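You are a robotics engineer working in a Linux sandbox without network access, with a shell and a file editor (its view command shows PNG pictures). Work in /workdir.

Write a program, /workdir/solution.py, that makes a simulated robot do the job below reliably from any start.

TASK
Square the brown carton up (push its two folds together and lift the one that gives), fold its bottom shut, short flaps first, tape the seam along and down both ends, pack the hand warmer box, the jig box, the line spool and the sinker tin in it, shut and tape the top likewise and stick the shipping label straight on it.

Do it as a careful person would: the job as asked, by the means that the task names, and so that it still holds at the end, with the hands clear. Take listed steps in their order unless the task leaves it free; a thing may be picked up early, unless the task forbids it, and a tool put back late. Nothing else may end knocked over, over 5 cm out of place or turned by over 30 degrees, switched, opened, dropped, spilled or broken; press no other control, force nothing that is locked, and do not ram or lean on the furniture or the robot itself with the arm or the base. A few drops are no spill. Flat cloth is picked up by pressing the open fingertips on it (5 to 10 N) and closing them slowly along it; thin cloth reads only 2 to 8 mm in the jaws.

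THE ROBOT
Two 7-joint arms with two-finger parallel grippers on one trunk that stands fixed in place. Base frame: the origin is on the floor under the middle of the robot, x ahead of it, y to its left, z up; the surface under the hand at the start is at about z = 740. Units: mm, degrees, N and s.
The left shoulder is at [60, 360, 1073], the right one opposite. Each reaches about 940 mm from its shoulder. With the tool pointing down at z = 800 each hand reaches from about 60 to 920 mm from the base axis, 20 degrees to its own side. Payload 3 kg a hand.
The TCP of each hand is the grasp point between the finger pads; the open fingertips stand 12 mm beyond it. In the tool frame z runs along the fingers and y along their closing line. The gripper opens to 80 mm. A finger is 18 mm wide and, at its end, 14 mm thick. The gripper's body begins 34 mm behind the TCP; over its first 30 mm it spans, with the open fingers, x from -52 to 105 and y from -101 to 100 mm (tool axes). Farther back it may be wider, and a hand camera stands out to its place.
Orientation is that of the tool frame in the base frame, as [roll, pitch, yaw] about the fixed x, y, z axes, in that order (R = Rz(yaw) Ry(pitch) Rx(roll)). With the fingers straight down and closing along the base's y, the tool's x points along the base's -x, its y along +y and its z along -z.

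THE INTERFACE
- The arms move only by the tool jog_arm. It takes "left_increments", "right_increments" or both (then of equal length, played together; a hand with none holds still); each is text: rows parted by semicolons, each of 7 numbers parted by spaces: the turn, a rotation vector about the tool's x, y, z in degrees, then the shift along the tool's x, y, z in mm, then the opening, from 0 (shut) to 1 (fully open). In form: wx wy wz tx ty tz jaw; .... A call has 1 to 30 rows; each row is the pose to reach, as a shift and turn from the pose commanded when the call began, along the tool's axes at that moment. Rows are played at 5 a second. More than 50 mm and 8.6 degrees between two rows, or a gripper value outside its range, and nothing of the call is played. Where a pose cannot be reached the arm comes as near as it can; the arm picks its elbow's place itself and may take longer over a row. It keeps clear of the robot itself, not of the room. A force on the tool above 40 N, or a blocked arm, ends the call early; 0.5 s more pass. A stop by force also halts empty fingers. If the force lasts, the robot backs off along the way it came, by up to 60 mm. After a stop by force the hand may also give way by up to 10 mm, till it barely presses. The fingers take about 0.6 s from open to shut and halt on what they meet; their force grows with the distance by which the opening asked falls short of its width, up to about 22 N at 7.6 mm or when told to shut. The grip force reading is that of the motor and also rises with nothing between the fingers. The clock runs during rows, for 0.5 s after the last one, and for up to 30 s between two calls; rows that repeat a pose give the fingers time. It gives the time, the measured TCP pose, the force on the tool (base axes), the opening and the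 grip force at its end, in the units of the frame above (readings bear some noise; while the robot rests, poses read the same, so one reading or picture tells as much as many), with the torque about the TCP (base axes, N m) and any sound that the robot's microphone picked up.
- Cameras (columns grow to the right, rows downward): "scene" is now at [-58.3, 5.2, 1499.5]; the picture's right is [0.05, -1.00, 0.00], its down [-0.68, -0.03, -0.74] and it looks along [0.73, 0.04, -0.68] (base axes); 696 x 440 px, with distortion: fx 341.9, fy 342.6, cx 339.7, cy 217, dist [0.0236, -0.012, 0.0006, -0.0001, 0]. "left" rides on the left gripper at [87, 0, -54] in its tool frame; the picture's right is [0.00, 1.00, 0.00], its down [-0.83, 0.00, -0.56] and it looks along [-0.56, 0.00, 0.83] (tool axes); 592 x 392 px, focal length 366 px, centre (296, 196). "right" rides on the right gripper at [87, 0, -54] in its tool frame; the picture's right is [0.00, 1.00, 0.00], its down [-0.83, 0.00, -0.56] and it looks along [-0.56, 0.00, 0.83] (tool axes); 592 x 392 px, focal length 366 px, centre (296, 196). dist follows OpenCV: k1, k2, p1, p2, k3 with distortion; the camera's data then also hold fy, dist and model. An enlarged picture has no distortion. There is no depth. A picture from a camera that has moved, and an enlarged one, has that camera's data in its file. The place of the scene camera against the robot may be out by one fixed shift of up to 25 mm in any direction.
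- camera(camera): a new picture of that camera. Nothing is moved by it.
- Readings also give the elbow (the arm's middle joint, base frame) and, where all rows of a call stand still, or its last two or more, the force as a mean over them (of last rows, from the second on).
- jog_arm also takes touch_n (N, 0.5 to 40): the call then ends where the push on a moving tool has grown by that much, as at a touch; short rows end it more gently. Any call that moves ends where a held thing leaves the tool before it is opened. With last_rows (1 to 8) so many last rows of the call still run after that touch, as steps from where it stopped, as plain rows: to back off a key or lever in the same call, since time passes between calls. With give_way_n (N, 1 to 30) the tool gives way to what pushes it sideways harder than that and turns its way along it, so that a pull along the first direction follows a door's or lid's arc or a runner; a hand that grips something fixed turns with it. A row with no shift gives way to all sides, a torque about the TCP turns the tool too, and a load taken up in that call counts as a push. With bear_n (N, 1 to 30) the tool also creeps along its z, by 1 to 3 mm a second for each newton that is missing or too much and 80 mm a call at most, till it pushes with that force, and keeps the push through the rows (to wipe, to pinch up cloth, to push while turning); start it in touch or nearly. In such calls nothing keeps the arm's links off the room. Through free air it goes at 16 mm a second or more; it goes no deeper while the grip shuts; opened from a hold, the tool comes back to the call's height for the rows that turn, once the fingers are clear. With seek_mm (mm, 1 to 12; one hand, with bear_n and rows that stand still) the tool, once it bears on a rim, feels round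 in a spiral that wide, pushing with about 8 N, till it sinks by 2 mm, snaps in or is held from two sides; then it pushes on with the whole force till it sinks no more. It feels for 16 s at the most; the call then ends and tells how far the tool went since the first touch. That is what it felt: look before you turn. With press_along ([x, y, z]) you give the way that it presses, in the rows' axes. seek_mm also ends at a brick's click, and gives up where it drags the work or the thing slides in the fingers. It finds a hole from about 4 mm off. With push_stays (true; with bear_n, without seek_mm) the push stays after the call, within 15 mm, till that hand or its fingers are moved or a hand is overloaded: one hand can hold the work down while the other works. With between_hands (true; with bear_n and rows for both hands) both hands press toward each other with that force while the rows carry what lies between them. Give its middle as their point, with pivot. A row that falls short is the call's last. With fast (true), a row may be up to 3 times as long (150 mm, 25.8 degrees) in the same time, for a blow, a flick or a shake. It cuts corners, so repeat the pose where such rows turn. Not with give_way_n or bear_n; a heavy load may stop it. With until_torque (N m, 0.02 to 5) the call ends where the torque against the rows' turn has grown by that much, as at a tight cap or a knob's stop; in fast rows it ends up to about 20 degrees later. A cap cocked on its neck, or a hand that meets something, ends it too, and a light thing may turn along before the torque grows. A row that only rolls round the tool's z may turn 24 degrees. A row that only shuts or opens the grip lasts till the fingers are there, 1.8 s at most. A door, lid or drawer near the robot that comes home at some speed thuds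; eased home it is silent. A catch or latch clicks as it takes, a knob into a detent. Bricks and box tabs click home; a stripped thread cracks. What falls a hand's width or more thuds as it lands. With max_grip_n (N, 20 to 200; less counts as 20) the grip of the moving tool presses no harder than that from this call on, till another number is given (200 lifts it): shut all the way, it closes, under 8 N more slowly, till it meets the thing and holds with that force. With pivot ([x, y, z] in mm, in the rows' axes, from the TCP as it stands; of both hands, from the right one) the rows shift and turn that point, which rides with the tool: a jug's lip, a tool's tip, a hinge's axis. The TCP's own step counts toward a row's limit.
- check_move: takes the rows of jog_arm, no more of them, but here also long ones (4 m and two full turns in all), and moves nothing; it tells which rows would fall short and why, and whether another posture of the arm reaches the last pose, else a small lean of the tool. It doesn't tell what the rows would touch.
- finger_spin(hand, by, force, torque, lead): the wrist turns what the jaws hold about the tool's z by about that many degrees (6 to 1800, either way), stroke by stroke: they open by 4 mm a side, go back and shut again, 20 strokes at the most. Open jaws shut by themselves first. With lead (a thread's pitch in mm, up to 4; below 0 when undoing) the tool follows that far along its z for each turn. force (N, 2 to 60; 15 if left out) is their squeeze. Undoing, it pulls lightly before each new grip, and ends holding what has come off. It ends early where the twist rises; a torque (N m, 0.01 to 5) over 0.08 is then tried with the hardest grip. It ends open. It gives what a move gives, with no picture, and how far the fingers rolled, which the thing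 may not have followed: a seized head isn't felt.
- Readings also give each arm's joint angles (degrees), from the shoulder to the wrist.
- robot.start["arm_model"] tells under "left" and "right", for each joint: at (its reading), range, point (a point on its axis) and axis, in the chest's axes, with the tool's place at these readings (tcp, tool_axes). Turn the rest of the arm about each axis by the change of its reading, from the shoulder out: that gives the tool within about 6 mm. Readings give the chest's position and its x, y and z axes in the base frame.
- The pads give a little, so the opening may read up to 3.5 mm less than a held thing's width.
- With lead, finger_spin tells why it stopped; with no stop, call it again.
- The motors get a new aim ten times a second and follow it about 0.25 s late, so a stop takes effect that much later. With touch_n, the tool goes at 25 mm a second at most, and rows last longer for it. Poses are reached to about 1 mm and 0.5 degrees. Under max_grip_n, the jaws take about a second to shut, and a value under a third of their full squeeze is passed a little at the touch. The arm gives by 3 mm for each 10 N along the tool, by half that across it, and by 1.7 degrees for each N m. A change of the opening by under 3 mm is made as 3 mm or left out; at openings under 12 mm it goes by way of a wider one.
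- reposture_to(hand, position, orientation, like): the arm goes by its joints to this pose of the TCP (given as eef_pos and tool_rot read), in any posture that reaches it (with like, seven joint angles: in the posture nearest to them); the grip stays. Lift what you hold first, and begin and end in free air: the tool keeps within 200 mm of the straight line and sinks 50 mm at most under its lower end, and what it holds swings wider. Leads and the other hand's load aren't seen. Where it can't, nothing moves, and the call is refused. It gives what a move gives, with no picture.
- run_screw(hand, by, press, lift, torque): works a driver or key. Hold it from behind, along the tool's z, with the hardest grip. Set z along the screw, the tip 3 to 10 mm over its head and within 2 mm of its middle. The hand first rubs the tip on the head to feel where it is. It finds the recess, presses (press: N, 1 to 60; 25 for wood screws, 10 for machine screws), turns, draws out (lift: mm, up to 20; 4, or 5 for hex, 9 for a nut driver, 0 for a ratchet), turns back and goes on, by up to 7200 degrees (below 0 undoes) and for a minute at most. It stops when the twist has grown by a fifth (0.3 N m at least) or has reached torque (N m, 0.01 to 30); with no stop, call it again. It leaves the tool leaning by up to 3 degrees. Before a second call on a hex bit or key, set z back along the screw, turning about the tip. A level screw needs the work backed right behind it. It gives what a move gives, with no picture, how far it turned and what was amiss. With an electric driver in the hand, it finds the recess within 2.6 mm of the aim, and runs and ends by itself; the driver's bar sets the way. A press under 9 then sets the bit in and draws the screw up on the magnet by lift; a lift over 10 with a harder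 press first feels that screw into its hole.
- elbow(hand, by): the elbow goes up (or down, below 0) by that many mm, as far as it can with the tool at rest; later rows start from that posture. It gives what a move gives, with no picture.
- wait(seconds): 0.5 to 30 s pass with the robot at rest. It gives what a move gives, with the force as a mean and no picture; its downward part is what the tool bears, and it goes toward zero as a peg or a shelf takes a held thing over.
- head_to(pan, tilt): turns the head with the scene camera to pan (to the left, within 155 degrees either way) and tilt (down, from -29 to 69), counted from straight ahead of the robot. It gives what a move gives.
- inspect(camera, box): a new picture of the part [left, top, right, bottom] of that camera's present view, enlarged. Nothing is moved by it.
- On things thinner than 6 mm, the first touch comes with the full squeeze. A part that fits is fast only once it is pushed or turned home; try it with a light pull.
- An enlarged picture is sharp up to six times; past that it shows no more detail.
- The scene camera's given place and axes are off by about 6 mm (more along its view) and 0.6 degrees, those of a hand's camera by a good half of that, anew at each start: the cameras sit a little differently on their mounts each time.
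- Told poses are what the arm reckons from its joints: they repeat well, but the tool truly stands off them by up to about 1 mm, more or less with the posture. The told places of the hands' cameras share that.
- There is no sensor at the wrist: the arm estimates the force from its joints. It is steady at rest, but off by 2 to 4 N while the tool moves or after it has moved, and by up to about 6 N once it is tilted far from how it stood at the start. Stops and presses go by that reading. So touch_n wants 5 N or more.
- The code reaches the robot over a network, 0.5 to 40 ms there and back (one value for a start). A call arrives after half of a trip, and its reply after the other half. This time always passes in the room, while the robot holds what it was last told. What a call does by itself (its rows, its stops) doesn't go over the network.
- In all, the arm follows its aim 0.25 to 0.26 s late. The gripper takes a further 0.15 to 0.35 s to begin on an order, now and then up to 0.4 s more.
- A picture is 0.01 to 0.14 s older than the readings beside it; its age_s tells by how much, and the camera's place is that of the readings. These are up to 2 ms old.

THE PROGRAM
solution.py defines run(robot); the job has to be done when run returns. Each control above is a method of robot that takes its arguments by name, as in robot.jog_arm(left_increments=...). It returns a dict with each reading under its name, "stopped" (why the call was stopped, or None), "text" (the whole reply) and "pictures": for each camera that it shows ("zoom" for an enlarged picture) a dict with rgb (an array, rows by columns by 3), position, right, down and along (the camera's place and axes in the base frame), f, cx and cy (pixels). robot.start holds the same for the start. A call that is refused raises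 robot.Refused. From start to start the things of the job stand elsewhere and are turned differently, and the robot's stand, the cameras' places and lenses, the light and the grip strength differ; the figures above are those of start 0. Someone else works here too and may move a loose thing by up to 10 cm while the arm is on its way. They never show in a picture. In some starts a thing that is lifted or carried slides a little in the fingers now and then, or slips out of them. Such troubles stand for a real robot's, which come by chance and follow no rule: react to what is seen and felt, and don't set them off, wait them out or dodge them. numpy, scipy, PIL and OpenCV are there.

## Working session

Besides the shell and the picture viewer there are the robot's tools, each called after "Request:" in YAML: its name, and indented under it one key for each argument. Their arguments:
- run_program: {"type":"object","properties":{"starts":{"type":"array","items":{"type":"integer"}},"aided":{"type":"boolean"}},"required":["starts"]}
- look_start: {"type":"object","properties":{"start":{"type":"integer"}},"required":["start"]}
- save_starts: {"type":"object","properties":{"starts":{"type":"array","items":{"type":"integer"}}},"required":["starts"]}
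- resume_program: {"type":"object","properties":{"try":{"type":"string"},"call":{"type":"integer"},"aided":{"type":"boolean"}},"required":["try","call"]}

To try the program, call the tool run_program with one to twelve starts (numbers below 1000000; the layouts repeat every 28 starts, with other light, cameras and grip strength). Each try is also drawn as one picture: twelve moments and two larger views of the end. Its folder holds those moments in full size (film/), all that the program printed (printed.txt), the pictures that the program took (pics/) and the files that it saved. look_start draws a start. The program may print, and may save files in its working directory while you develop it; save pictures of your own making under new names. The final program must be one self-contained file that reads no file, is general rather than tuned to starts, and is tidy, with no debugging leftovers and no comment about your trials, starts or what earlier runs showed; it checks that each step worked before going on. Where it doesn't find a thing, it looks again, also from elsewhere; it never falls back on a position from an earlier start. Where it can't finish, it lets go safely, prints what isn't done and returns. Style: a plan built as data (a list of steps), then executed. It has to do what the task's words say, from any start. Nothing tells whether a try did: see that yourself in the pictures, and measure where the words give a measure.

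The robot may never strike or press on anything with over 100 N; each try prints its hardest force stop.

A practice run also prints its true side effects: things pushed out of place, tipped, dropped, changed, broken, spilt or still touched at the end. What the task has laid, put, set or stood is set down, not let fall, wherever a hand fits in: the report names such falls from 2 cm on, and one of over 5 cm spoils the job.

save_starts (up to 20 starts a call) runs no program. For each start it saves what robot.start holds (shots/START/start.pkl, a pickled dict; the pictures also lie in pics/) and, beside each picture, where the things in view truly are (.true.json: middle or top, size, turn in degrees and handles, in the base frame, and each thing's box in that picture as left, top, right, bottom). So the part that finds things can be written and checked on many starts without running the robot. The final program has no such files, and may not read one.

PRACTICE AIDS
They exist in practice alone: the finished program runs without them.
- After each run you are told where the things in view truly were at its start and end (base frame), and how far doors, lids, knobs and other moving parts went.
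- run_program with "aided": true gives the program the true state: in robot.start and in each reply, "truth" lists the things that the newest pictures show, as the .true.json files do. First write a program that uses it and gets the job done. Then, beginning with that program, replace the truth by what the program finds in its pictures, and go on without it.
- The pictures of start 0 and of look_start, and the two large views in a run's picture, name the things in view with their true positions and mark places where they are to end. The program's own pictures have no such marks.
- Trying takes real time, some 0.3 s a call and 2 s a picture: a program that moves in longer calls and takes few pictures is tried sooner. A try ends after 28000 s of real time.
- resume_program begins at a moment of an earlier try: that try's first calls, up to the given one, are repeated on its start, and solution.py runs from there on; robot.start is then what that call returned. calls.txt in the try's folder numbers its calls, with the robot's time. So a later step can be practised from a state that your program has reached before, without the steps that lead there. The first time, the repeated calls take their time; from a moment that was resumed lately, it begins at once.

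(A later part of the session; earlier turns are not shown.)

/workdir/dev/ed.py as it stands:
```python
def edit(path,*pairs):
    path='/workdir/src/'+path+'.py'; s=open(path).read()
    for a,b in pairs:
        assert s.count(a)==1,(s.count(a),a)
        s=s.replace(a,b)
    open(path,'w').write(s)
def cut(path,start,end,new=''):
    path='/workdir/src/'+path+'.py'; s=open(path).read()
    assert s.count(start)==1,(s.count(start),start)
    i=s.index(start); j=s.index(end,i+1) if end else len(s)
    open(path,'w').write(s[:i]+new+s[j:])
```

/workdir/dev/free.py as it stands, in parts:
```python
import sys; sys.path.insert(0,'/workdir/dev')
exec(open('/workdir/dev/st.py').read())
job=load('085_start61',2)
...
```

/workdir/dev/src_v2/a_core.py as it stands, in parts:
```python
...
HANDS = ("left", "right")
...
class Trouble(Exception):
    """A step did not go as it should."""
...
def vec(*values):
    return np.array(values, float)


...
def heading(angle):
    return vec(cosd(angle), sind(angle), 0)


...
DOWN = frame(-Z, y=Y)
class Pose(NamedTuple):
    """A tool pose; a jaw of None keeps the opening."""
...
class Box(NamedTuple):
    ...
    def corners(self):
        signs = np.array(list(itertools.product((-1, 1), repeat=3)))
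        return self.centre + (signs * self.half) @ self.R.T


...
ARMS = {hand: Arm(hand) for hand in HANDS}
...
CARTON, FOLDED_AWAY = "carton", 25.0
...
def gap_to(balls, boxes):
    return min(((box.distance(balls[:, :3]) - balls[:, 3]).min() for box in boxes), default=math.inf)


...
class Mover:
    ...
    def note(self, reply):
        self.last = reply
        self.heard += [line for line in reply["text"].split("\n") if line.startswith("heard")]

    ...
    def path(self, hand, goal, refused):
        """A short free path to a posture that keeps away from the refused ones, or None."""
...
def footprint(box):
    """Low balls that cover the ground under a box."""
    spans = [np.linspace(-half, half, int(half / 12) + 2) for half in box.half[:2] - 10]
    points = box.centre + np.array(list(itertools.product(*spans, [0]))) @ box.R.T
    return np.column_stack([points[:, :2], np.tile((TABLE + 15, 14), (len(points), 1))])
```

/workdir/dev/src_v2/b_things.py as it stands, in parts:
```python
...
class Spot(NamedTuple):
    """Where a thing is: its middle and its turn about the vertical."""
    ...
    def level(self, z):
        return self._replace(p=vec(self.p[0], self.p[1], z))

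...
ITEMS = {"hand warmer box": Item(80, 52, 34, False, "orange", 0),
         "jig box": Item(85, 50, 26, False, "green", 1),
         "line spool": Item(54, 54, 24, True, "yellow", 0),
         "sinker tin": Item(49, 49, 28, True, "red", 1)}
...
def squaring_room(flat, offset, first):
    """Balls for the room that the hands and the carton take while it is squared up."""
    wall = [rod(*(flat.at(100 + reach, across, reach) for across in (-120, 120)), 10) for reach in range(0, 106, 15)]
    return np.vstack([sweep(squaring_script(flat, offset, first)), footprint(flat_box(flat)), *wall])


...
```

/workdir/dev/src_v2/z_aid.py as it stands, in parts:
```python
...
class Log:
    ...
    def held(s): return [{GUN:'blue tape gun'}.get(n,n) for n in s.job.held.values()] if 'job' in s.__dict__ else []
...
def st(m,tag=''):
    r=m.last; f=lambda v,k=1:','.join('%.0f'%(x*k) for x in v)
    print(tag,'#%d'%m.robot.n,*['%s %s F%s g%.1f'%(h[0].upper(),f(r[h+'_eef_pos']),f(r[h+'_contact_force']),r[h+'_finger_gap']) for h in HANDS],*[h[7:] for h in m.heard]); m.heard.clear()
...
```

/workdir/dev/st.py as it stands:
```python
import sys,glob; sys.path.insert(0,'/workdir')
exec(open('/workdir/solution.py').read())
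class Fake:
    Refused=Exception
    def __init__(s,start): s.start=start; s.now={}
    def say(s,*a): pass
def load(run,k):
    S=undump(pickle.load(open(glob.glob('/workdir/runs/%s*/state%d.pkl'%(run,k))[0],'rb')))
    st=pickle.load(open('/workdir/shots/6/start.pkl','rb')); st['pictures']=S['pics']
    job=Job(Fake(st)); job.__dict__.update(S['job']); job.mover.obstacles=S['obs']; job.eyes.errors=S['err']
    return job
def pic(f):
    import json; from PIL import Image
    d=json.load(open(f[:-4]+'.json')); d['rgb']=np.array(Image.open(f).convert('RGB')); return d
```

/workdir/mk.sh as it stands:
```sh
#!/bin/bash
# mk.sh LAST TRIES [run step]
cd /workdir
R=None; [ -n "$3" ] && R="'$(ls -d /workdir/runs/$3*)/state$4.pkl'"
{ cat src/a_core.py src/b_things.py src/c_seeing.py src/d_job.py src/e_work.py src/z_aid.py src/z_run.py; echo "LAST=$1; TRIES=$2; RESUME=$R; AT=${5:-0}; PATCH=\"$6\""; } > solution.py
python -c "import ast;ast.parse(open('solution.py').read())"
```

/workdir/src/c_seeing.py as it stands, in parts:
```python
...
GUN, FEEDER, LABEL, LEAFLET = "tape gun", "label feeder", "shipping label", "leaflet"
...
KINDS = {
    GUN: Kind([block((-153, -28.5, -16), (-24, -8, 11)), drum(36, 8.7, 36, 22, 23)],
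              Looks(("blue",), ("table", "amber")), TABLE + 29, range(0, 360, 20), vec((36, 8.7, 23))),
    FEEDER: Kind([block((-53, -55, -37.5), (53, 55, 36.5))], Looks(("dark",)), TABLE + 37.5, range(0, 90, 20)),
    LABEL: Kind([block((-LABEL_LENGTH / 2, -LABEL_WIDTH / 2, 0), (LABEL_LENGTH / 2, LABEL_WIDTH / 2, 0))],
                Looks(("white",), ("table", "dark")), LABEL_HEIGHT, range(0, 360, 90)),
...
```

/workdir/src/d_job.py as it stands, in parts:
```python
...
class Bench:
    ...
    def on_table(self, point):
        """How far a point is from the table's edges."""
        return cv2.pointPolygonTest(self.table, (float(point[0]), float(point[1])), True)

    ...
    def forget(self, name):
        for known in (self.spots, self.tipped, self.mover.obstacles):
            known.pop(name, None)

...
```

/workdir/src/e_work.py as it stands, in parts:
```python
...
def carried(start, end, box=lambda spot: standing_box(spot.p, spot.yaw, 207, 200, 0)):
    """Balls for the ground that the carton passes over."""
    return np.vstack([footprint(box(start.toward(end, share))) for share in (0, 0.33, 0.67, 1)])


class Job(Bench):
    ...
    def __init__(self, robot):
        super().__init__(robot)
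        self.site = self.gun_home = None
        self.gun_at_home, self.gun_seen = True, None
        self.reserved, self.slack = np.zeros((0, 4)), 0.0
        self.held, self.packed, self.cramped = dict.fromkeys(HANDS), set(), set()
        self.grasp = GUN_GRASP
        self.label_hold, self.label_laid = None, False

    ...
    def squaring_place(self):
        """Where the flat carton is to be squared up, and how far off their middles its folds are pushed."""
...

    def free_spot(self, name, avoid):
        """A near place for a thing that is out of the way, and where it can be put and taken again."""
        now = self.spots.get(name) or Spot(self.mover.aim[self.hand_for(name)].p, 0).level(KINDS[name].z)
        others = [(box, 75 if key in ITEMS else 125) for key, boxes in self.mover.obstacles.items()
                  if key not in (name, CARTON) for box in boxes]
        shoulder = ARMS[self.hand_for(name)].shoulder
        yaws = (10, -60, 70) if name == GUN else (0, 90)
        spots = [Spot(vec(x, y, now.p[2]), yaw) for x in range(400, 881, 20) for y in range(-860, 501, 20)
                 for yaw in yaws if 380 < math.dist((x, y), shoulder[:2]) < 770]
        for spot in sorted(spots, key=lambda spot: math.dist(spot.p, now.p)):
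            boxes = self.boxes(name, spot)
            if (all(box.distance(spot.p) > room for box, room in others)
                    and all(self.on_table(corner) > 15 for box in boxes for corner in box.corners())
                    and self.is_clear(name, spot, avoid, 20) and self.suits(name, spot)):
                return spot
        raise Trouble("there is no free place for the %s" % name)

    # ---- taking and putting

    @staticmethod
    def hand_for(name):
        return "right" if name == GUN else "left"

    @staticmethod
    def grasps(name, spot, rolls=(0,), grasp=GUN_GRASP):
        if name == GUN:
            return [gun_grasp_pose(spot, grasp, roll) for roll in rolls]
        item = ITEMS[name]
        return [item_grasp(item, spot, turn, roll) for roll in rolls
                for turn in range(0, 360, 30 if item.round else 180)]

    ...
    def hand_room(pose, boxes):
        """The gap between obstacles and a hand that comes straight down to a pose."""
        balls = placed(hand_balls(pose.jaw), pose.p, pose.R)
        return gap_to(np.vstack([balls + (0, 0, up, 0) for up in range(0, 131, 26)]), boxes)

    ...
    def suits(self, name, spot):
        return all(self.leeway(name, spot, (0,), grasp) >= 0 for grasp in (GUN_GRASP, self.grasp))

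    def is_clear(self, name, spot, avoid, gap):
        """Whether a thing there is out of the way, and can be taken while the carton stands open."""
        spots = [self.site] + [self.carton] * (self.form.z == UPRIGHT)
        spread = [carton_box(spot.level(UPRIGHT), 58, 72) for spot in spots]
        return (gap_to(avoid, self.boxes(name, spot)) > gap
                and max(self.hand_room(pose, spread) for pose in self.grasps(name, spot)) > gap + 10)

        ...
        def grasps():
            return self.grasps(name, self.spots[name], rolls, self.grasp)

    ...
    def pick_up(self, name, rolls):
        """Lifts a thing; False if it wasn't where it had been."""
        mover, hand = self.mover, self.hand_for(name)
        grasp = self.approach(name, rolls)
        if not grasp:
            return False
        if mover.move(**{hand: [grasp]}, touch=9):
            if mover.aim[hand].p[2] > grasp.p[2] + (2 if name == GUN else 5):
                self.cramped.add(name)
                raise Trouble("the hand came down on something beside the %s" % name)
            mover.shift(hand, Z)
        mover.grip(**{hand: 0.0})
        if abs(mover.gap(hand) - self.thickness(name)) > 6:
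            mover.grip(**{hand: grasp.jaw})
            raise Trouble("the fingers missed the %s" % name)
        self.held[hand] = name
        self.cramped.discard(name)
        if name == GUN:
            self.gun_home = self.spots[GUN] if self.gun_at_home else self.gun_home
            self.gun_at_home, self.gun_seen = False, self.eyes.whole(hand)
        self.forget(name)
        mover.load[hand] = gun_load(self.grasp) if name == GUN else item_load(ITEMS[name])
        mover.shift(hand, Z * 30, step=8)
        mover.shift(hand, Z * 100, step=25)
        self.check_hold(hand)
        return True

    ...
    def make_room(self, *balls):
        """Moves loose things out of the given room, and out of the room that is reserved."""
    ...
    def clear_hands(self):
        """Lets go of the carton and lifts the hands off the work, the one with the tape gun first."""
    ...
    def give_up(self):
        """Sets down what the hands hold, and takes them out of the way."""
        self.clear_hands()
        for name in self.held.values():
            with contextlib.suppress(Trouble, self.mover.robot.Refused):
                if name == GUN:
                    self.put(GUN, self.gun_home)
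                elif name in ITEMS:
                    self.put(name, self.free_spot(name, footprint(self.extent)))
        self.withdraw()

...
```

```bash
cd /workdir && grep -n "def gap_to" -A8 src/a_core.py; grep -n "def clearances" -A14 src/a_core.py; grep -n "class Box" -A22 src/a_core.py; python - <<'E'
import sys; sys.path.insert(0,'dev')
from ed import *
cut('e_work','    def free_spot(self, name, avoid):','    # ---- taking and putting','''    def free_spot(self, name, avoid):
        """A near place for a thing that is out of the way, and where it can be put and taken again."""
        now = self.spots.get(name) or Spot(self.mover.aim[self.hand_for(name)].p, 0).level(KINDS[name].z)
        shoulder = ARMS[self.hand_for(name)].shoulder
        yaws = (10, -60, 70) if name == GUN else (0,) if ITEMS[name].round else (0, 90)
        spots = [Spot(vec(x, y, now.p[2]), yaw) for x in range(400, 881, 15) for y in range(-860, 501, 15)
                 for yaw in yaws if 380 < math.dist((x, y), shoulder[:2]) < 790]
        spots.sort(key=lambda spot: math.dist(spot.p, now.p))
        for room, gap in ((35, 20), (22, 13), (10, 7)):
            for spot in spots:
                if self.is_free(name, spot, room) and self.is_clear(name, spot, avoid, gap) and self.suits(name, spot):
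                    return spot
        raise Trouble("there is no free place for the %s" % name)

    def is_free(self, name, spot, room):
        """Whether a thing there is on the table and has room round it, and its neighbours can still be taken."""
        boxes = self.boxes(name, spot)
        if self.on_table(spot.p) < 0 or any(self.on_table(corner) < 15 for box in boxes for corner in box.corners()):
            return False
        ground = np.vstack([*map(footprint, boxes)])
        return (gap_to(ground, self.mover.boxes(ignore=(name, CARTON))) > room
                and gap_to(ground, self.mover.boxes(ignore=(name, CARTON, *ITEMS))) > 2.5 * room
                and all(any(self.hand_room(pose, boxes) > 4 for pose in self.grasps(key, self.spots[key]))
                        for key in {*ITEMS} & {*self.spots} - {name}))

''')
edit('e_work',('''        self.held, self.packed, self.cramped = dict.fromkeys(HANDS), set(), set()
''','''        self.held, self.taken_from, self.packed, self.cramped = dict.fromkeys(HANDS), {}, set(), set()
'''),('''        self.held[hand] = name
        self.cramped.discard(name)
''','''        self.held[hand], self.taken_from[name] = name, self.spots[name]
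        self.cramped.discard(name)
'''),('''        """Sets down what the hands hold, and takes them out of the way."""
        self.clear_hands()
        for name in self.held.values():
            with contextlib.suppress(Trouble, self.mover.robot.Refused):
                if name == GUN:
                    self.put(GUN, self.gun_home)
                elif name in ITEMS:
                    self.put(name, self.free_spot(name, footprint(self.extent)))
''','''        """Puts back what the hands hold, and takes them out of the way."""
        self.clear_hands()
        for name in {*self.held.values()} & {*self.taken_from}:
            with contextlib.suppress(Trouble, self.mover.robot.Refused):
                self.put(name, self.taken_from[name])
'''))
E
./mk.sh 99 8; cat > dev/free2.py <<'E'
import sys,re,time; sys.path.insert(0,'/workdir/dev')
exec(open('/workdir/dev/st.py').read())
lay={}
for d in sorted(glob.glob('/workdir/runs/08[0159]*')):
    if os.path.exists(d+'/state2.pkl'): lay[int(d.split('start')[1])%28]=d.split('/')[-1]
part=int(sys.argv[1]); N=int(sys.argv[2]); which=[int(a) for a in sys.argv[3:]] or sorted(lay)[part::2]
for L in which:
    rng=np.random.default_rng(L+100*part); out=[]; tm=0
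    job=load(lay[L],2); place,offset,els=job.squaring_place()
    balls=[squaring_room(place,offset,0)]+([carried(job.carton,place,flat_box)] if els else [])
    for trial in range(N):
        job=load(lay[L],2); tiers=[]; home=dict(job.spots)
        f0=job.is_free
        def isf(n,s,room): tiers[-1]=room; return f0(n,s,room)
        job.is_free=isf
        def scatter(name,p,r):
            for _ in range(50):
                s=Spot(p+heading(rng.uniform(0,360))*rng.uniform(0,r),rng.uniform(-180,180)).level(KINDS[name].z)
                g=np.vstack([*map(footprint,job.boxes(name,s))])
                if job.on_table(s.p)>40 and gap_to(g,job.mover.boxes(ignore=(name,)))>0: job.note(name,s); return True
        for n in ITEMS:
            if trial and rng.random()<0.3: scatter(n,job.spots[n].p,100)
        def take(n):
            job.last=job.spots[n]; job.forget(n); job.mover.aim[job.hand_for(n)]=Pose(job.last.p+Z*130,DOWN,0); tiers.append(0)
        def put(n,s):
            if n!=GUN and trial and rng.random()<0.15 and scatter(n,job.last.p+(s.p-job.last.p)*rng.random(),40): return
            job.note(n,s)
            if n!=GUN and trial and rng.random()<0.05: scatter(n,s.p,100)
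        job.take,job.put=take,put; t=time.time()
        try: job.make_room(*balls); out.append('%d:%d'%(len(tiers),min(tiers,default=0)))
        except Trouble as e: out.append('FAIL('+str(e)[-12:]+')')
        tm=max(tm,(time.time()-t)/max(len(tiers),1))
    print(L,*out,'t%.1f'%tm,flush=True)
E
(python dev/free2.py 0 8 > /tmp/f0 & python dev/free2.py 1 8 > /tmp/f1; wait); cat /tmp/f0 /tmp/f1
```

```text
298:def gap_to(balls, boxes):
299-    return min(((box.distance(balls[:, :3]) - balls[:, 3]).min() for box in boxes), default=math.inf)
300-
301-
302-def ball_gap(first, first_radii, second, second_radii):
303-    squares = ((first ** 2).sum(-1)[..., None] + (second ** 2).sum(-1)[..., None, :]
304-               - 2 * first @ np.swapaxes(second, -1, -2))
305-    return (np.sqrt(np.maximum(squares, 0)) - first_radii[:, None] - second_radii).min((-1, -2))
306-
292:def clearances(centres, radii, boxes):
293-    """Gaps (... x obstacles) from sets of balls to the table and to each box."""
294-    gaps = [centres[..., 2] - TABLE] + [box.distance(centres) for box in boxes]
295-    return np.stack([(gap - radii).min(-1) for gap in gaps], -1)
296-
297-
298-def gap_to(balls, boxes):
299-    return min(((box.distance(balls[:, :3]) - balls[:, 3]).min() for box in boxes), default=math.inf)
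300-
301-
302-def ball_gap(first, first_radii, second, second_radii):
303-    squares = ((first ** 2).sum(-1)[..., None] + (second ** 2).sum(-1)[..., None, :]
304-               - 2 * first @ np.swapaxes(second, -1, -2))
305-    return (np.sqrt(np.maximum(squares, 0)) - first_radii[:, None] - second_radii).min((-1, -2))
306-
104:class Box(NamedTuple):
105-    centre: np.ndarray
106-    R: np.ndarray
107-    half: np.ndarray
108-
109-    def distance(self, points):
110-        beyond = np.abs((points - self.centre) @ self.R) - self.half
111-        return np.linalg.norm(np.maximum(beyond, 0), axis=-1)
112-
113-    def corners(self):
114-        signs = np.array(list(itertools.product((-1, 1), repeat=3)))
115-        return self.centre + (signs * self.half) @ self.R.T
116-
117-
118-def box_round(points, R):
119-    low, high = (points @ R).min(0), (points @ R).max(0)
120-    return Box(R @ (low + high) / 2, R, (high - low) / 2)
121-
122-
123-def standing_box(xy, yaw, length, width, height):
124-    return Box(vec(xy[0], xy[1], TABLE + height / 2), rot(Z, yaw), vec(length, width, height) / 2)
125-
126-
0 3:35 4:35 3:35 4:35 3:35 3:35 4:35 3:35 t0.5
2 4:35 4:35 5:35 5:35 3:35 7:35 4:35 4:35 t0.8
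4 3:35 3:35 3:35 3:35 2:35 3:35 3:35 3:35 t0.9
6 3:35 3:35 4:35 3:35 3:35 3:35 3:35 3:35 t1.0
8 4:35 5:35 4:35 5:35 5:35 4:35 5:35 6:35 t1.3
10 3:35 3:35 3:35 2:35 2:35 3:35 3:35 3:35 t1.1
12 3:35 4:35 3:35 3:35 4:35 3:35 4:35 4:35 t1.2
14 4:35 4:35 3:35 4:35 5:35 4:35 3:35 5:35 t1.7
16 3:35 3:35 3:35 3:35 3:35 3:35 3:35 3:35 t1.3
18 2:35 4:35 2:35 2:35 3:35 2:35 2:35 4:35 t1.4
20 4:35 6:35 3:35 4:35 4:35 4:35 3:35 6:35 t1.4
22 4:35 4:35 5:35 4:35 4:35 4:35 4:35 3:35 t0.7
1 2:35 2:35 2:35 2:35 2:35 2:35 2:35 4:35 t0.8
3 2:35 2:35 2:35 5:35 2:35 3:35 3:35 2:35 t0.9
5 4:35 4:35 4:35 4:35 6:35 5:35 4:35 5:35 t1.1
7 3:35 3:35 3:35 3:35 3:35 3:35 3:35 3:35 t1.2
9 2:35 2:35 2:35 2:35 2:35 2:35 4:35 2:35 t1.2
11 4:35 4:35 4:35 6:35 5:35 5:35 7:35 5:35 t1.1
13 2:35 2:35 2:35 3:35 2:35 2:35 2:35 2:35 t1.5
15 2:35 3:35 2:35 2:35 2:35 2:35 3:35 2:35 t1.2
17 4:35 5:35 4:35 4:35 4:35 6:35 4:35 4:35 t1.0
19 3:35 3:35 4:35 3:35 3:35 3:35 3:35 3:35 t1.3
21 3:35 3:35 3:35 3:35 3:35 3:35 4:35 4:35 t0.9
23 4:35 4:35 5:35 4:35 4:35 4:35 4:35 4:35 t1.0
```

```bash
cd /workdir && cat >> dev/free.py <<'E'
job.mover.aim['left']=Pose(vec(748,-6,900),DOWN,0)
print(job.free_spot(name,avoid))
E
python dev/free.py | tail -1; sed -i "s#runs/08\[0159\]\*#runs/0[78][0-9]*#" dev/free2.py; (python dev/free2.py 2 60 5 > /tmp/f0 & python dev/free2.py 3 14 24 25 26 27 11 > /tmp/f1 2>&1; wait); cat /tmp/f0 /tmp/f1
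```

```text
Spot(p=array([805., 115., 754.]), yaw=0)
5 4:35 4:35 4:35 4:35 4:35 5:35 6:35 4:35 5:35 4:35 6:35 4:35 4:35 5:35 5:35 4:35 5:35 4:35 4:35 5:35 5:35 5:35 5:35 5:35 5:35 5:35 4:35 5:35 4:35 5:35 5:35 4:35 5:35 5:35 5:35 5:35 6:35 4:35 5:35 5:35 4:35 4:35 5:35 4:35 5:35 5:35 4:35 4:35 5:35 5:35 5:35 5:35 5:35 4:35 4:35 5:35 5:35 4:35 4:35 4:35 t1.4
24 2:35 2:35 2:35 2:35 2:35 2:35 2:35 3:35 2:35 2:35 2:35 2:35 2:35 3:35 t0.7
25 4:35 4:35 5:35 3:35 4:35 4:35 4:35 5:35 5:35 4:35 5:35 5:35 4:35 5:35 t1.1
26 4:35 4:35 4:35 4:35 5:35 3:35 4:35 4:35 6:35 4:35 6:35 5:35 4:35 3:35 t0.9
27 3:35 3:35 4:35 4:35 3:35 3:35 3:35 5:35 3:35 4:35 3:35 3:35 3:35 3:35 t1.4
11 4:35 7:35 4:35 5:35 4:35 4:35 4:35 4:35 4:35 7:35 4:35 5:35 6:35 5:35 t1.1
```

Request:
run_program:
  starts: [89,92,93,94,95,96,97,98,99,100,101,117]
  aided: true

```text
start 89: the program ran to its end; ended at 1134 s after 663 calls; force stops 0; side effects: line spool was let fall 2 cm into its place; sinker tin was let fall 3 cm into its place; picture: runs/091_start89/film.png
truly, at the start (base frame, mm): brown carton middle [700.0, -275.0, 742.0], turned -90.0 degrees; hand warmer box middle [671.0, 143.0, 757.0], turned 179.0 degrees; brown carton inside top [655.0, -275.0, 818.0], turned -90.0 degrees; jig box middle [562.0, -116.0, 753.0], turned -97.0 degrees; line spool middle [578.0, 75.0, 752.0], turned 61.0 degrees; sinker tin middle [748.0, -6.0, 754.0], turned 147.0 degrees; shipping label middle [878.0, -162.0, 815.0], turned -89.0 degrees; brown carton back bottom flap middle [611.0, -425.0, 751.0], turned to 0.0 degrees (shut 90.0, open 0.0); brown carton left bottom flap middle [615.0, -250.0, 748.0], turned to 0.0 degrees (shut 90.0, open 0.0); brown carton front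 bottom flap middle [611.0, -275.0, 742.0], turned to 0.0 degrees (shut 90.0, open 0.0); brown carton back wall middle [700.0, -425.0, 751.0], turned to 178.0 degrees (shut 90.0, open 0.0); brown carton left wall middle [700.0, -250.0, 748.0], turned to 2.0 degrees (shut 90.0, open 0.0); brown carton back top flap middle [789.0, -425.0, 751.0], turned to 0.0 degrees (shut 90.0, open 0.0); brown carton left top flap middle [785.0, -250.0, 748.0], turned to 0.0 degrees (shut 90.0, open 0.0); brown carton front top flap middle [789.0, -275.0, 742.0], turned to 0.0 degrees (shut 90.0, open 0.0)
truly, at the end (base frame, mm): brown carton middle [688.0, 13.0, 792.0], turned -61.0 degrees; hand warmer box middle [601.0, 36.0, 764.0], turned -133.0 degrees; brown carton inside top [621.0, -25.0, 748.0], turned -61.0 degrees; jig box middle [638.0, -83.0, 760.0], turned 46.0 degrees; line spool middle [574.0, -37.0, 758.0], turned 141.0 degrees; sinker tin middle [664.0, -5.0, 759.0], turned 23.0 degrees; shipping label middle [598.0, -41.0, 845.0], turned 29.0 degrees
truly, parts that move: brown carton back bottom flap turns from 90 (shut) to 0 (open) degrees: 0 at the start, -2.9 to 90.3 on the way, 90 at the end; brown carton left bottom flap turns from 90 (shut) to 0 (open) degrees: 0 at the start, 0 to 140.6 on the way, 89.7 at the end; brown carton front bottom flap turns from 90 (shut) to 0 (open) degrees: 0 at the start, 0 to 90.3 on the way, 90 at the end; brown carton back wall turns from 90 (shut) to 0 (open) degrees: 178 at the start, 45 to 178 on the way, 90.6 at the end; brown carton left wall turns from 90 (shut) to 0 (open) degrees: 2 at the start, 2 to 135.1 on the way, 89.4 at the end; brown carton back top flap turns from 90 (shut) to 0 (open) degrees: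 0 at the start, -87.2 to 90.3 on the way, 90.1 at the end; brown carton left top flap turns from 90 (shut) to 0 (open) degrees: 0 at the start, -79.9 to 138.6 on the way, 89.9 at the end; brown carton front top flap turns from 90 (shut) to 0 (open) degrees: 0 at the start, -83.6 to 90.3 on the way, 90.2 at the end
0@0; 1@31 [630. -60.] 120; 2@31; 3@145; 4@166; 5@186; drift 2 0.5 0.2 -0.1 -0.2 -0.8 -0.2 -0.2 -7.1 -0.3 cccoff -0/48 -2/48 6@199 snap; 7@273; 8@300; 9@321; 10@339; 11@355; 12@391; 13@419; 14@449; 15@481; 16@499; drift 1 0.8 -0.2 -0.2 0.2 -0.8 -0.4 -0.2 -6.9 -0.4 cccoff 0/47 -0/48 17@514 snap; label [ 8.4 -2.5 -0.3  8.1] 0.71 0.01 stuck (array([ 2.9, -1.9]), np.float64(0.1)) 18@588; 19@662;

start 92: the program ran to its end; ended at 1137 s after 667 calls; force stops 0; side effects: hand warmer box was let fall 2 cm into its place; jig box was let fall 2 cm into its place; line spool was let fall 3 cm into its place; sinker tin was let fall 3 cm into its place; picture: runs/091_start92/film.png
truly, at the start (base frame, mm): brown carton middle [650.0, -275.0, 742.0], turned -90.0 degrees; hand warmer box middle [679.0, -59.0, 757.0], turned 100.0 degrees; brown carton inside top [605.0, -275.0, 818.0], turned -90.0 degrees; jig box middle [522.0, -41.0, 753.0], turned -115.0 degrees; line spool middle [749.0, 35.0, 752.0], turned -80.0 degrees; sinker tin middle [522.0, 67.0, 754.0], turned -108.0 degrees; shipping label middle [796.0, -90.0, 815.0], turned -93.0 degrees; brown carton back bottom flap middle [561.0, -425.0, 751.0], turned to 0.0 degrees (shut 90.0, open 0.0); brown carton front bottom flap middle [561.0, -275.0, 742.0], turned to 0.0 degrees (shut 90.0, open 0.0); brown carton left bottom flap middle [565.0, -250.0, 748.0], turned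 to 0.0 degrees (shut 90.0, open 0.0); brown carton back wall middle [650.0, -425.0, 751.0], turned to 178.0 degrees (shut 90.0, open 0.0); brown carton left wall middle [650.0, -250.0, 748.0], turned to 2.0 degrees (shut 90.0, open 0.0); brown carton back top flap middle [739.0, -425.0, 751.0], turned to 0.0 degrees (shut 90.0, open 0.0); brown carton front top flap middle [739.0, -275.0, 742.0], turned to 0.0 degrees (shut 90.0, open 0.0); brown carton left top flap middle [735.0, -250.0, 748.0], turned to 0.0 degrees (shut 90.0, open 0.0); blue tape gun middle [663.0, -638.0, 769.0], turned 6.0 degrees
truly, at the end (base frame, mm): brown carton middle [626.0, 75.0, 792.0], turned -80.0 degrees; shipping label middle [574.0, 70.0, 845.0], turned -170.0 degrees; brown carton left top flap middle [540.0, 125.0, 839.0], turned to 89.9 degrees (shut 90.0, open 0.0)
truly, parts that move: brown carton back bottom flap turns from 90 (shut) to 0 (open) degrees: 0 at the start, -2.9 to 90.3 on the way, 90 at the end; brown carton front bottom flap turns from 90 (shut) to 0 (open) degrees: 0 at the start, 0 to 90.3 on the way, 90 at the end; brown carton left bottom flap turns from 90 (shut) to 0 (open) degrees: 0 at the start, 0 to 138.7 on the way, 89.7 at the end; brown carton back wall turns from 90 (shut) to 0 (open) degrees: 178 at the start, 45 to 178 on the way, 90.4 at the end; brown carton left wall turns from 90 (shut) to 0 (open) degrees: 2 at the start, 2 to 135.1 on the way, 89.6 at the end; brown carton back top flap turns from 90 (shut) to 0 (open) degrees: 0 at the start, -88.1 to 90.3 on the way, 90 at the end; brown carton front top flap turns from 90 (shut) to 0 (open) degrees: 0 at the start, -85.2 to 90.3 on the way, 90.2 at the end; brown carton left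 top flap turns from 90 (shut) to 0 (open) degrees: 0 at the start, -80.9 to 138.6 on the way, 89.9 at the end
0@0; 1@32 [590. -60.] 118; 2@32; 3@153; 4@174; 5@194; drift 1 -0.0 -1.5 -0.7 0.3 -1.0 -0.4 -0.2 -9.4 -0.2 cccoff -0/48 -2/48 6@207 snap; 7@283; 8@310; 9@331; 10@347; 11@361; 12@395; 13@426; 14@458; 15@488; 16@506; drift 1 0.8 -0.3 -0.2 0.1 -0.6 -0.6 -0.2 -8.0 -0.4 cccoff -1/47 -2/48 17@519 snap; label [ 8.8  4.6 -0.5  6.4] 0.72 0.01 stuck (array([-4.1,  2.5]), np.float64(0.3)) 18@597; 19@666;

start 93: the program ran to its end; ended at 1067 s after 634 calls; force stops 0; side effects: jig box was let fall 2 cm into its place; line spool was let fall 2 cm into its place; sinker tin was let fall 3 cm into its place; picture: runs/091_start93/film.png
truly, at the start (base frame, mm): hand warmer box middle [673.0, 60.0, 757.0], turned -105.0 degrees; brown carton inside top [605.0, -175.0, 818.0], turned -90.0 degrees; jig box middle [550.0, 235.0, 753.0], turned 85.0 degrees; line spool middle [562.0, 113.0, 752.0], turned 64.0 degrees; sinker tin middle [751.0, 188.0, 754.0], turned -66.0 degrees; shipping label middle [809.0, 31.0, 815.0], turned -112.0 degrees; brown carton back bottom flap middle [561.0, -325.0, 751.0], turned to 0.0 degrees (shut 90.0, open 0.0); brown carton back wall middle [650.0, -325.0, 751.0], turned to 178.0 degrees (shut 90.0, open 0.0); brown carton front bottom flap middle [561.0, -175.0, 742.0], turned to 0.0 degrees (shut 90.0, open 0.0); brown carton left bottom flap middle [565.0, -150.0, 748.0], turned to 0.0 degrees (shut 90.0, open 0.0); brown carton left wall middle [650.0, -150.0, 748.0], turned to 2.0 degrees (shut 90.0, open 0.0); brown carton back top flap middle [739.0, -325.0, 751.0], turned to 0.0 degrees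 (shut 90.0, open 0.0); brown carton front top flap middle [739.0, -175.0, 742.0], turned to 0.0 degrees (shut 90.0, open 0.0); brown carton left top flap middle [735.0, -150.0, 748.0], turned to 0.0 degrees (shut 90.0, open 0.0); blue tape gun middle [664.0, -555.0, 769.0], turned 31.0 degrees; label feeder middle [833.0, 22.0, 777.0], turned -112.0 degrees
truly, at the end (base frame, mm): brown carton middle [653.0, -27.0, 792.0], turned -63.0 degrees; shipping label middle [611.0, -51.0, 845.0], turned -154.0 degrees
truly, parts that move: brown carton back bottom flap turns from 90 (shut) to 0 (open) degrees: 0 at the start, -2.9 to 90.3 on the way, 90 at the end; brown carton back wall turns from 90 (shut) to 0 (open) degrees: 178 at the start, 45 to 178 on the way, 90.5 at the end; brown carton front bottom flap turns from 90 (shut) to 0 (open) degrees: 0 at the start, 0 to 90.3 on the way, 90 at the end; brown carton left bottom flap turns from 90 (shut) to 0 (open) degrees: 0 at the start, 0 to 139 on the way, 89.7 at the end; brown carton left wall turns from 90 (shut) to 0 (open) degrees: 2 at the start, 2 to 135.1 on the way, 89.5 at the end; brown carton back top flap turns from 90 (shut) to 0 (open) degrees: 0 at the start, -86.6 to 90.3 on the way, 90.1 at the end; brown carton front top flap turns from 90 (shut) to 0 (open) degrees: 0 at the start, -85 to 90.3 on the way, 90.3 at the end; brown carton left top flap turns from 90 (shut) to 0 (open) degrees: 0 at the start, -79.6 to 137.9 on the way, 90 at the end
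0@0; 1@31 [590. -60.] 118; 2@31; 3@110; 4@131; 5@151; drift 1 -0.9 1.3 -0.1 -0.1 -1.4 -1.3 -1.3 -8.8 -0.5 ccccoff -1/49 -2/48 6@164 snap; 7@243; 8@270; 9@291; 10@308; 11@322; 12@354; 13@385; 14@414; 15@445; 16@466; tape the top: stopped in row 3 (right hand): the held thing left the tool; the commanded pose is now the measured one
   at #493
rests 24883/0.94/0.00 14899/0.72/0.16 10829/0.59/0.19 20585/0.80/0.08 drift 1 -0.1 push 11 0.2 -0.6 0.1 -1.2 -1.3 -1.4 -9.6 -0.7 cccoff -1/47 -2/47 17@480 rip snap; label [7.2 3.2 0.  7.6] 0.73 0.01 stuck (array([-0.7, -1.8]), np.float64(-0.1)) 18@588; 19@633;

start 94: the program ran to its end; ended at 1166 s after 679 calls; force stops 0; side effects: hand warmer box was let fall 2 cm into its place; jig box was let fall 3 cm into its place; line spool was let fall 3 cm into its place; picture: runs/091_start94/film.png
truly, at the start (base frame, mm): brown carton middle [650.0, -125.0, 742.0], turned -90.0 degrees; hand warmer box middle [586.0, 55.0, 757.0], turned -170.0 degrees; brown carton inside top [605.0, -125.0, 818.0], turned -90.0 degrees; jig box middle [756.0, 296.0, 753.0], turned 80.0 degrees; line spool middle [704.0, 166.0, 752.0], turned 14.0 degrees; sinker tin middle [532.0, 143.0, 754.0], turned 32.0 degrees; shipping label middle [792.0, 116.0, 815.0], turned -82.0 degrees; brown carton back wall middle [650.0, -275.0, 751.0], turned to 178.0 degrees (shut 90.0, open 0.0); brown carton back bottom flap middle [561.0, -275.0, 751.0], turned to 0.0 degrees (shut 90.0, open 0.0); brown carton back top flap middle [739.0, -275.0, 751.0], turned to 0.0 degrees (shut 90.0, open 0.0); blue tape gun middle [687.0, -526.0, 769.0], turned 11.0 degrees; brown carton front bottom flap middle [561.0, -125.0, 742.0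], turned to 0.0 degrees (shut 90.0, open 0.0); brown carton left wall middle [650.0, -100.0, 748.0], turned to 2.0 degrees (shut 90.0, open 0.0); brown carton left bottom flap middle [565.0, -100.0, 748.0], turned to 0.0 degrees (shut 90.0, open 0.0); label feeder middle [818.0, 120.0, 777.0], turned -82.0 degrees; brown carton front top flap middle [739.0, -125.0, 742.0], turned to 0.0 degrees (shut 90.0, open 0.0)
truly, at the end (base frame, mm): brown carton middle [653.0, -64.0, 792.0], turned -80.0 degrees; shipping label middle [606.0, -71.0, 845.0], turned -170.0 degrees
truly, parts that move: brown carton back wall turns from 90 (shut) to 0 (open) degrees: 178 at the start, 45 to 178 on the way, 90.3 at the end; brown carton back bottom flap turns from 90 (shut) to 0 (open) degrees: 0 at the start, -2.9 to 90.3 on the way, 90 at the end; brown carton back top flap turns from 90 (shut) to 0 (open) degrees: 0 at the start, -87.7 to 90.3 on the way, 90.1 at the end; brown carton front bottom flap turns from 90 (shut) to 0 (open) degrees: 0 at the start, 0 to 90.3 on the way, 90 at the end; brown carton left wall turns from 90 (shut) to 0 (open) degrees: 2 at the start, 2 to 135.1 on the way, 89.7 at the end; brown carton left bottom flap turns from 90 (shut) to 0 (open) degrees: 0 at the start, 0 to 139.6 on the way, 89.7 at the end; brown carton front top flap turns from 90 (shut) to 0 (open) degrees: 0 at the start, -84.8 to 90.3 on the way, 90.2 at the end; brown carton left top flap turns from 90 (shut) to 0 (open) degrees: 0 at the start, -80.8 to 138.6 on the way, 89.9 at the end
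0@0; 1@31 [590. -60.] 118; square the carton up: the fingers missed the line spool
   at #79
draw [707. 137. 752.] 10 [707. 137. 764.] [-104.  -60.    0.] 12 18 37
rests 5303/0.70/0.00 3514/0.64/0.00 2@31; 3@167; 4@188; 5@208; drift 1 1.4 0.4 -0.1 0.1 -0.9 -0.9 0.2 -8.0 -0.2 cccoff 1/47 -2/48 6@221 snap; 7@299; 8@326; 9@347; 10@364; 11@378; 12@409; 13@440; 14@470; 15@501; 16@519; drift 1 1.1 -0.3 0.2 -0.0 -0.6 -0.5 -0.1 -7.8 -0.3 cccoff 0/48 -1/47 17@532 snap; label [ 5.6 -0.5 -0.6  8.2] 0.72 0.0 stuck (array([-1.5,  1.1]), np.float64(0.1)) 18@609; 19@678;

start 95: the program ran to its end; ended at 1147 s after 665 calls; force stops 0; side effects: hand warmer box was let fall 2 cm into its place; picture: runs/091_start95/film.png
truly, at the start (base frame, mm): brown carton middle [700.0, -275.0, 742.0], turned -90.0 degrees; hand warmer box middle [611.0, 72.0, 757.0], turned 1.0 degrees; brown carton inside top [655.0, -275.0, 818.0], turned -90.0 degrees; jig box middle [726.0, -76.0, 753.0], turned 175.0 degrees; line spool middle [584.0, -88.0, 752.0], turned 121.0 degrees; sinker tin middle [700.0, 13.0, 754.0], turned -162.0 degrees; shipping label middle [831.0, 5.0, 815.0], turned -95.0 degrees; brown carton back bottom flap middle [611.0, -425.0, 751.0], turned to 0.0 degrees (shut 90.0, open 0.0); brown carton front bottom flap middle [611.0, -275.0, 742.0], turned to 0.0 degrees (shut 90.0, open 0.0); brown carton left bottom flap middle [615.0, -250.0, 748.0], turned to 0.0 degrees (shut 90.0, open 0.0); brown carton back wall middle [700.0, -425.0, 751.0], turned to 178.0 degrees (shut 90.0, open 0.0); brown carton left wall middle [700.0, -250.0, 748.0], turned to 2.0 degrees (shut 90.0, open 0.0); brown carton back top flap middle [789.0, -425.0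, 751.0], turned to 0.0 degrees (shut 90.0, open 0.0); brown carton left top flap middle [785.0, -250.0, 748.0], turned to 0.0 degrees (shut 90.0, open 0.0); brown carton front top flap middle [789.0, -275.0, 742.0], turned to 0.0 degrees (shut 90.0, open 0.0); blue tape gun middle [720.0, -627.0, 769.0], turned 19.0 degrees
truly, at the end (base frame, mm): brown carton middle [673.0, -155.0, 792.0], turned -91.0 degrees; shipping label middle [626.0, -153.0, 845.0], turned 179.0 degrees
truly, parts that move: brown carton back bottom flap turns from 90 (shut) to 0 (open) degrees: 0 at the start, -2.9 to 90.3 on the way, 90 at the end; brown carton front bottom flap turns from 90 (shut) to 0 (open) degrees: 0 at the start, 0 to 90.3 on the way, 90 at the end; brown carton left bottom flap turns from 90 (shut) to 0 (open) degrees: 0 at the start, 0 to 142.9 on the way, 89.7 at the end; brown carton back wall turns from 90 (shut) to 0 (open) degrees: 178 at the start, 45 to 178 on the way, 90.7 at the end; brown carton left wall turns from 90 (shut) to 0 (open) degrees: 2 at the start, 2 to 135.1 on the way, 89.3 at the end; brown carton back top flap turns from 90 (shut) to 0 (open) degrees: 0 at the start, -87.2 to 90.3 on the way, 90 at the end; brown carton left top flap turns from 90 (shut) to 0 (open) degrees: 0 at the start, -80.4 to 138.7 on the way, 89.9 at the end; brown carton front top flap turns from 90 (shut) to 0 (open) degrees: 0 at the start, -84.5 to 90.3 on the way, 90.2 at the end
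0@0; 1@32 [630. -60.] 120; 2@32; 3@147; 4@168; 5@188; drift 0 0.1 -2.0 0.0 0.2 -0.3 -0.5 -0.1 -7.2 -0.1 ccccoff -1/47 -3/47 6@201 snap; 7@279; 8@306; 9@327; 10@345; 11@360; 12@397; 13@426; 14@457; 15@488; 16@505; drift 1 -0.5 -1.5 -0.3 0.1 -0.3 -0.3 -0.1 -6.8 -0.4 cccoff -2/46 -2/48 17@518 snap; label [11.7 -0.5 -0.4  7.5] 0.74 0.0 stuck (array([0.2, 2.1]), np.float64(0.1)) 18@595; 19@664;

start 96: the program ran to its end; ended at 1109 s after 643 calls; force stops 0; side effects: none; picture: runs/091_start96/film.png
truly, at the start (base frame, mm): brown carton middle [700.0, -175.0, 742.0], turned -90.0 degrees; hand warmer box middle [683.0, 18.0, 757.0], turned -171.0 degrees; brown carton inside top [655.0, -175.0, 818.0], turned -90.0 degrees; jig box middle [566.0, -10.0, 753.0], turned -88.0 degrees; line spool middle [615.0, 132.0, 752.0], turned 141.0 degrees; sinker tin middle [811.0, 192.0, 754.0], turned 108.0 degrees; shipping label middle [871.0, 37.0, 815.0], turned -123.0 degrees; brown carton back bottom flap middle [611.0, -325.0, 751.0], turned to 0.0 degrees (shut 90.0, open 0.0); brown carton back wall middle [700.0, -325.0, 751.0], turned to 178.0 degrees (shut 90.0, open 0.0); brown carton front bottom flap middle [611.0, -175.0, 742.0], turned to 0.0 degrees (shut 90.0, open 0.0); brown carton left bottom flap middle [615.0, -150.0, 748.0], turned to 0.0 degrees (shut 90.0, open 0.0); brown carton left wall middle [700.0, -150.0, 748.0], turned to 2.0 degrees (shut 90.0, open 0.0); brown carton back top flap middle [789.0, -325.0, 751.0], turned to 0.0 degrees (shut 90.0, open 0.0); brown carton left top flap middle [785.0, -150.0, 748.0], turned to 0.0 degrees (shut 90.0, open 0.0); brown carton front top flap middle [789.0, -175.0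, 742.0], turned to 0.0 degrees (shut 90.0, open 0.0); label feeder middle [893.0, 22.0, 777.0], turned -123.0 degrees
truly, at the end (base frame, mm): brown carton middle [695.0, -21.0, 792.0], turned -60.0 degrees; shipping label middle [657.0, -42.0, 845.0], turned -150.0 degrees
truly, parts that move: brown carton back bottom flap turns from 90 (shut) to 0 (open) degrees: 0 at the start, -2.9 to 90.3 on the way, 90 at the end; brown carton back wall turns from 90 (shut) to 0 (open) degrees: 178 at the start, 45 to 178 on the way, 90.6 at the end; brown carton front bottom flap turns from 90 (shut) to 0 (open) degrees: 0 at the start, 0 to 90.3 on the way, 90 at the end; brown carton left bottom flap turns from 90 (shut) to 0 (open) degrees: 0 at the start, 0 to 142.2 on the way, 89.7 at the end; brown carton left wall turns from 90 (shut) to 0 (open) degrees: 2 at the start, 2 to 135.1 on the way, 89.4 at the end; brown carton back top flap turns from 90 (shut) to 0 (open) degrees: 0 at the start, -86.6 to 90.3 on the way, 90.1 at the end; brown carton left top flap turns from 90 (shut) to 0 (open) degrees: 0 at the start, -80.3 to 137.8 on the way, 90 at the end; brown carton front top flap turns from 90 (shut) to 0 (open) degrees: 0 at the start, -85.4 to 90.3 on the way, 90.3 at the end
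0@0; 1@31 [630. -60.] 120; 2@31; 3@125; 4@146; 5@166; drift 1 -0.9 -1.0 0.3 -0.2 -1.2 -0.9 -1.2 -9.1 -1.2 cccoff -2/48 -2/49 6@179 snap; 7@253; 8@280; 9@301; 10@319; 11@334; 12@364; 13@393; draw [855. 232. 754.] -1 [855. 232. 768.] [-104.   60.    0.] 23 18 10
rests 4965/0.77/0.00 4229/0.80/0.01 14@423; 15@482; 16@499; drift 1 -0.3 -0.7 -0.1 -0.1 -0.6 -1.5 -0.3 -9.4 -0.2 cccoff -2/48 -2/48 17@512 snap; label [ 8.4 -0.   0.2  6.8] 0.71 0.01 stuck (array([2.4, 3.2]), np.float64(0.1)) 18@590; 19@642;

start 97: the program ran to its end; ended at 1004 s after 576 calls; force stops 0; side effects: hand warmer box was let fall 2 cm into its place; jig box was let fall 3 cm into its place; line spool was let fall 2 cm into its place; sinker tin was let fall 3 cm into its place; picture: runs/091_start97/film.png
truly, at the start (base frame, mm): brown carton middle [700.0, -125.0, 742.0], turned -90.0 degrees; hand warmer box middle [728.0, 46.0, 757.0], turned -140.0 degrees; brown carton inside top [655.0, -125.0, 818.0], turned -90.0 degrees; jig box middle [605.0, 95.0, 753.0], turned -9.0 degrees; line spool middle [735.0, 255.0, 752.0], turned 15.0 degrees; sinker tin middle [602.0, 243.0, 754.0], turned 167.0 degrees; shipping label middle [833.0, 136.0, 815.0], turned -96.0 degrees; brown carton back bottom flap middle [611.0, -275.0, 751.0], turned to 0.0 degrees (shut 90.0, open 0.0); brown carton front bottom flap middle [611.0, -125.0, 742.0], turned to 0.0 degrees (shut 90.0, open 0.0); brown carton left bottom flap middle [615.0, -100.0, 748.0], turned to 0.0 degrees (shut 90.0, open 0.0); brown carton right bottom flap middle [615.0, -300.0, 744.0], turned to -0.0 degrees (shut 90.0, open 0.0); brown carton back wall middle [700.0, -275.0, 751.0], turned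 to 178.0 degrees (shut 90.0, open 0.0); brown carton left wall middle [700.0, -100.0, 748.0], turned to 2.0 degrees (shut 90.0, open 0.0); brown carton left top flap middle [785.0, -100.0, 748.0], turned to 0.0 degrees (shut 90.0, open 0.0); brown carton back top flap middle [789.0, -275.0, 751.0], turned to 0.0 degrees (shut 90.0, open 0.0); brown carton front top flap middle [789.0, -125.0, 742.0], turned to 0.0 degrees (shut 90.0, open 0.0)
truly, at the end (base frame, mm): brown carton middle [704.0, -21.0, 792.0], turned -63.0 degrees; shipping label middle [659.0, -41.0, 845.0], turned -153.0 degrees
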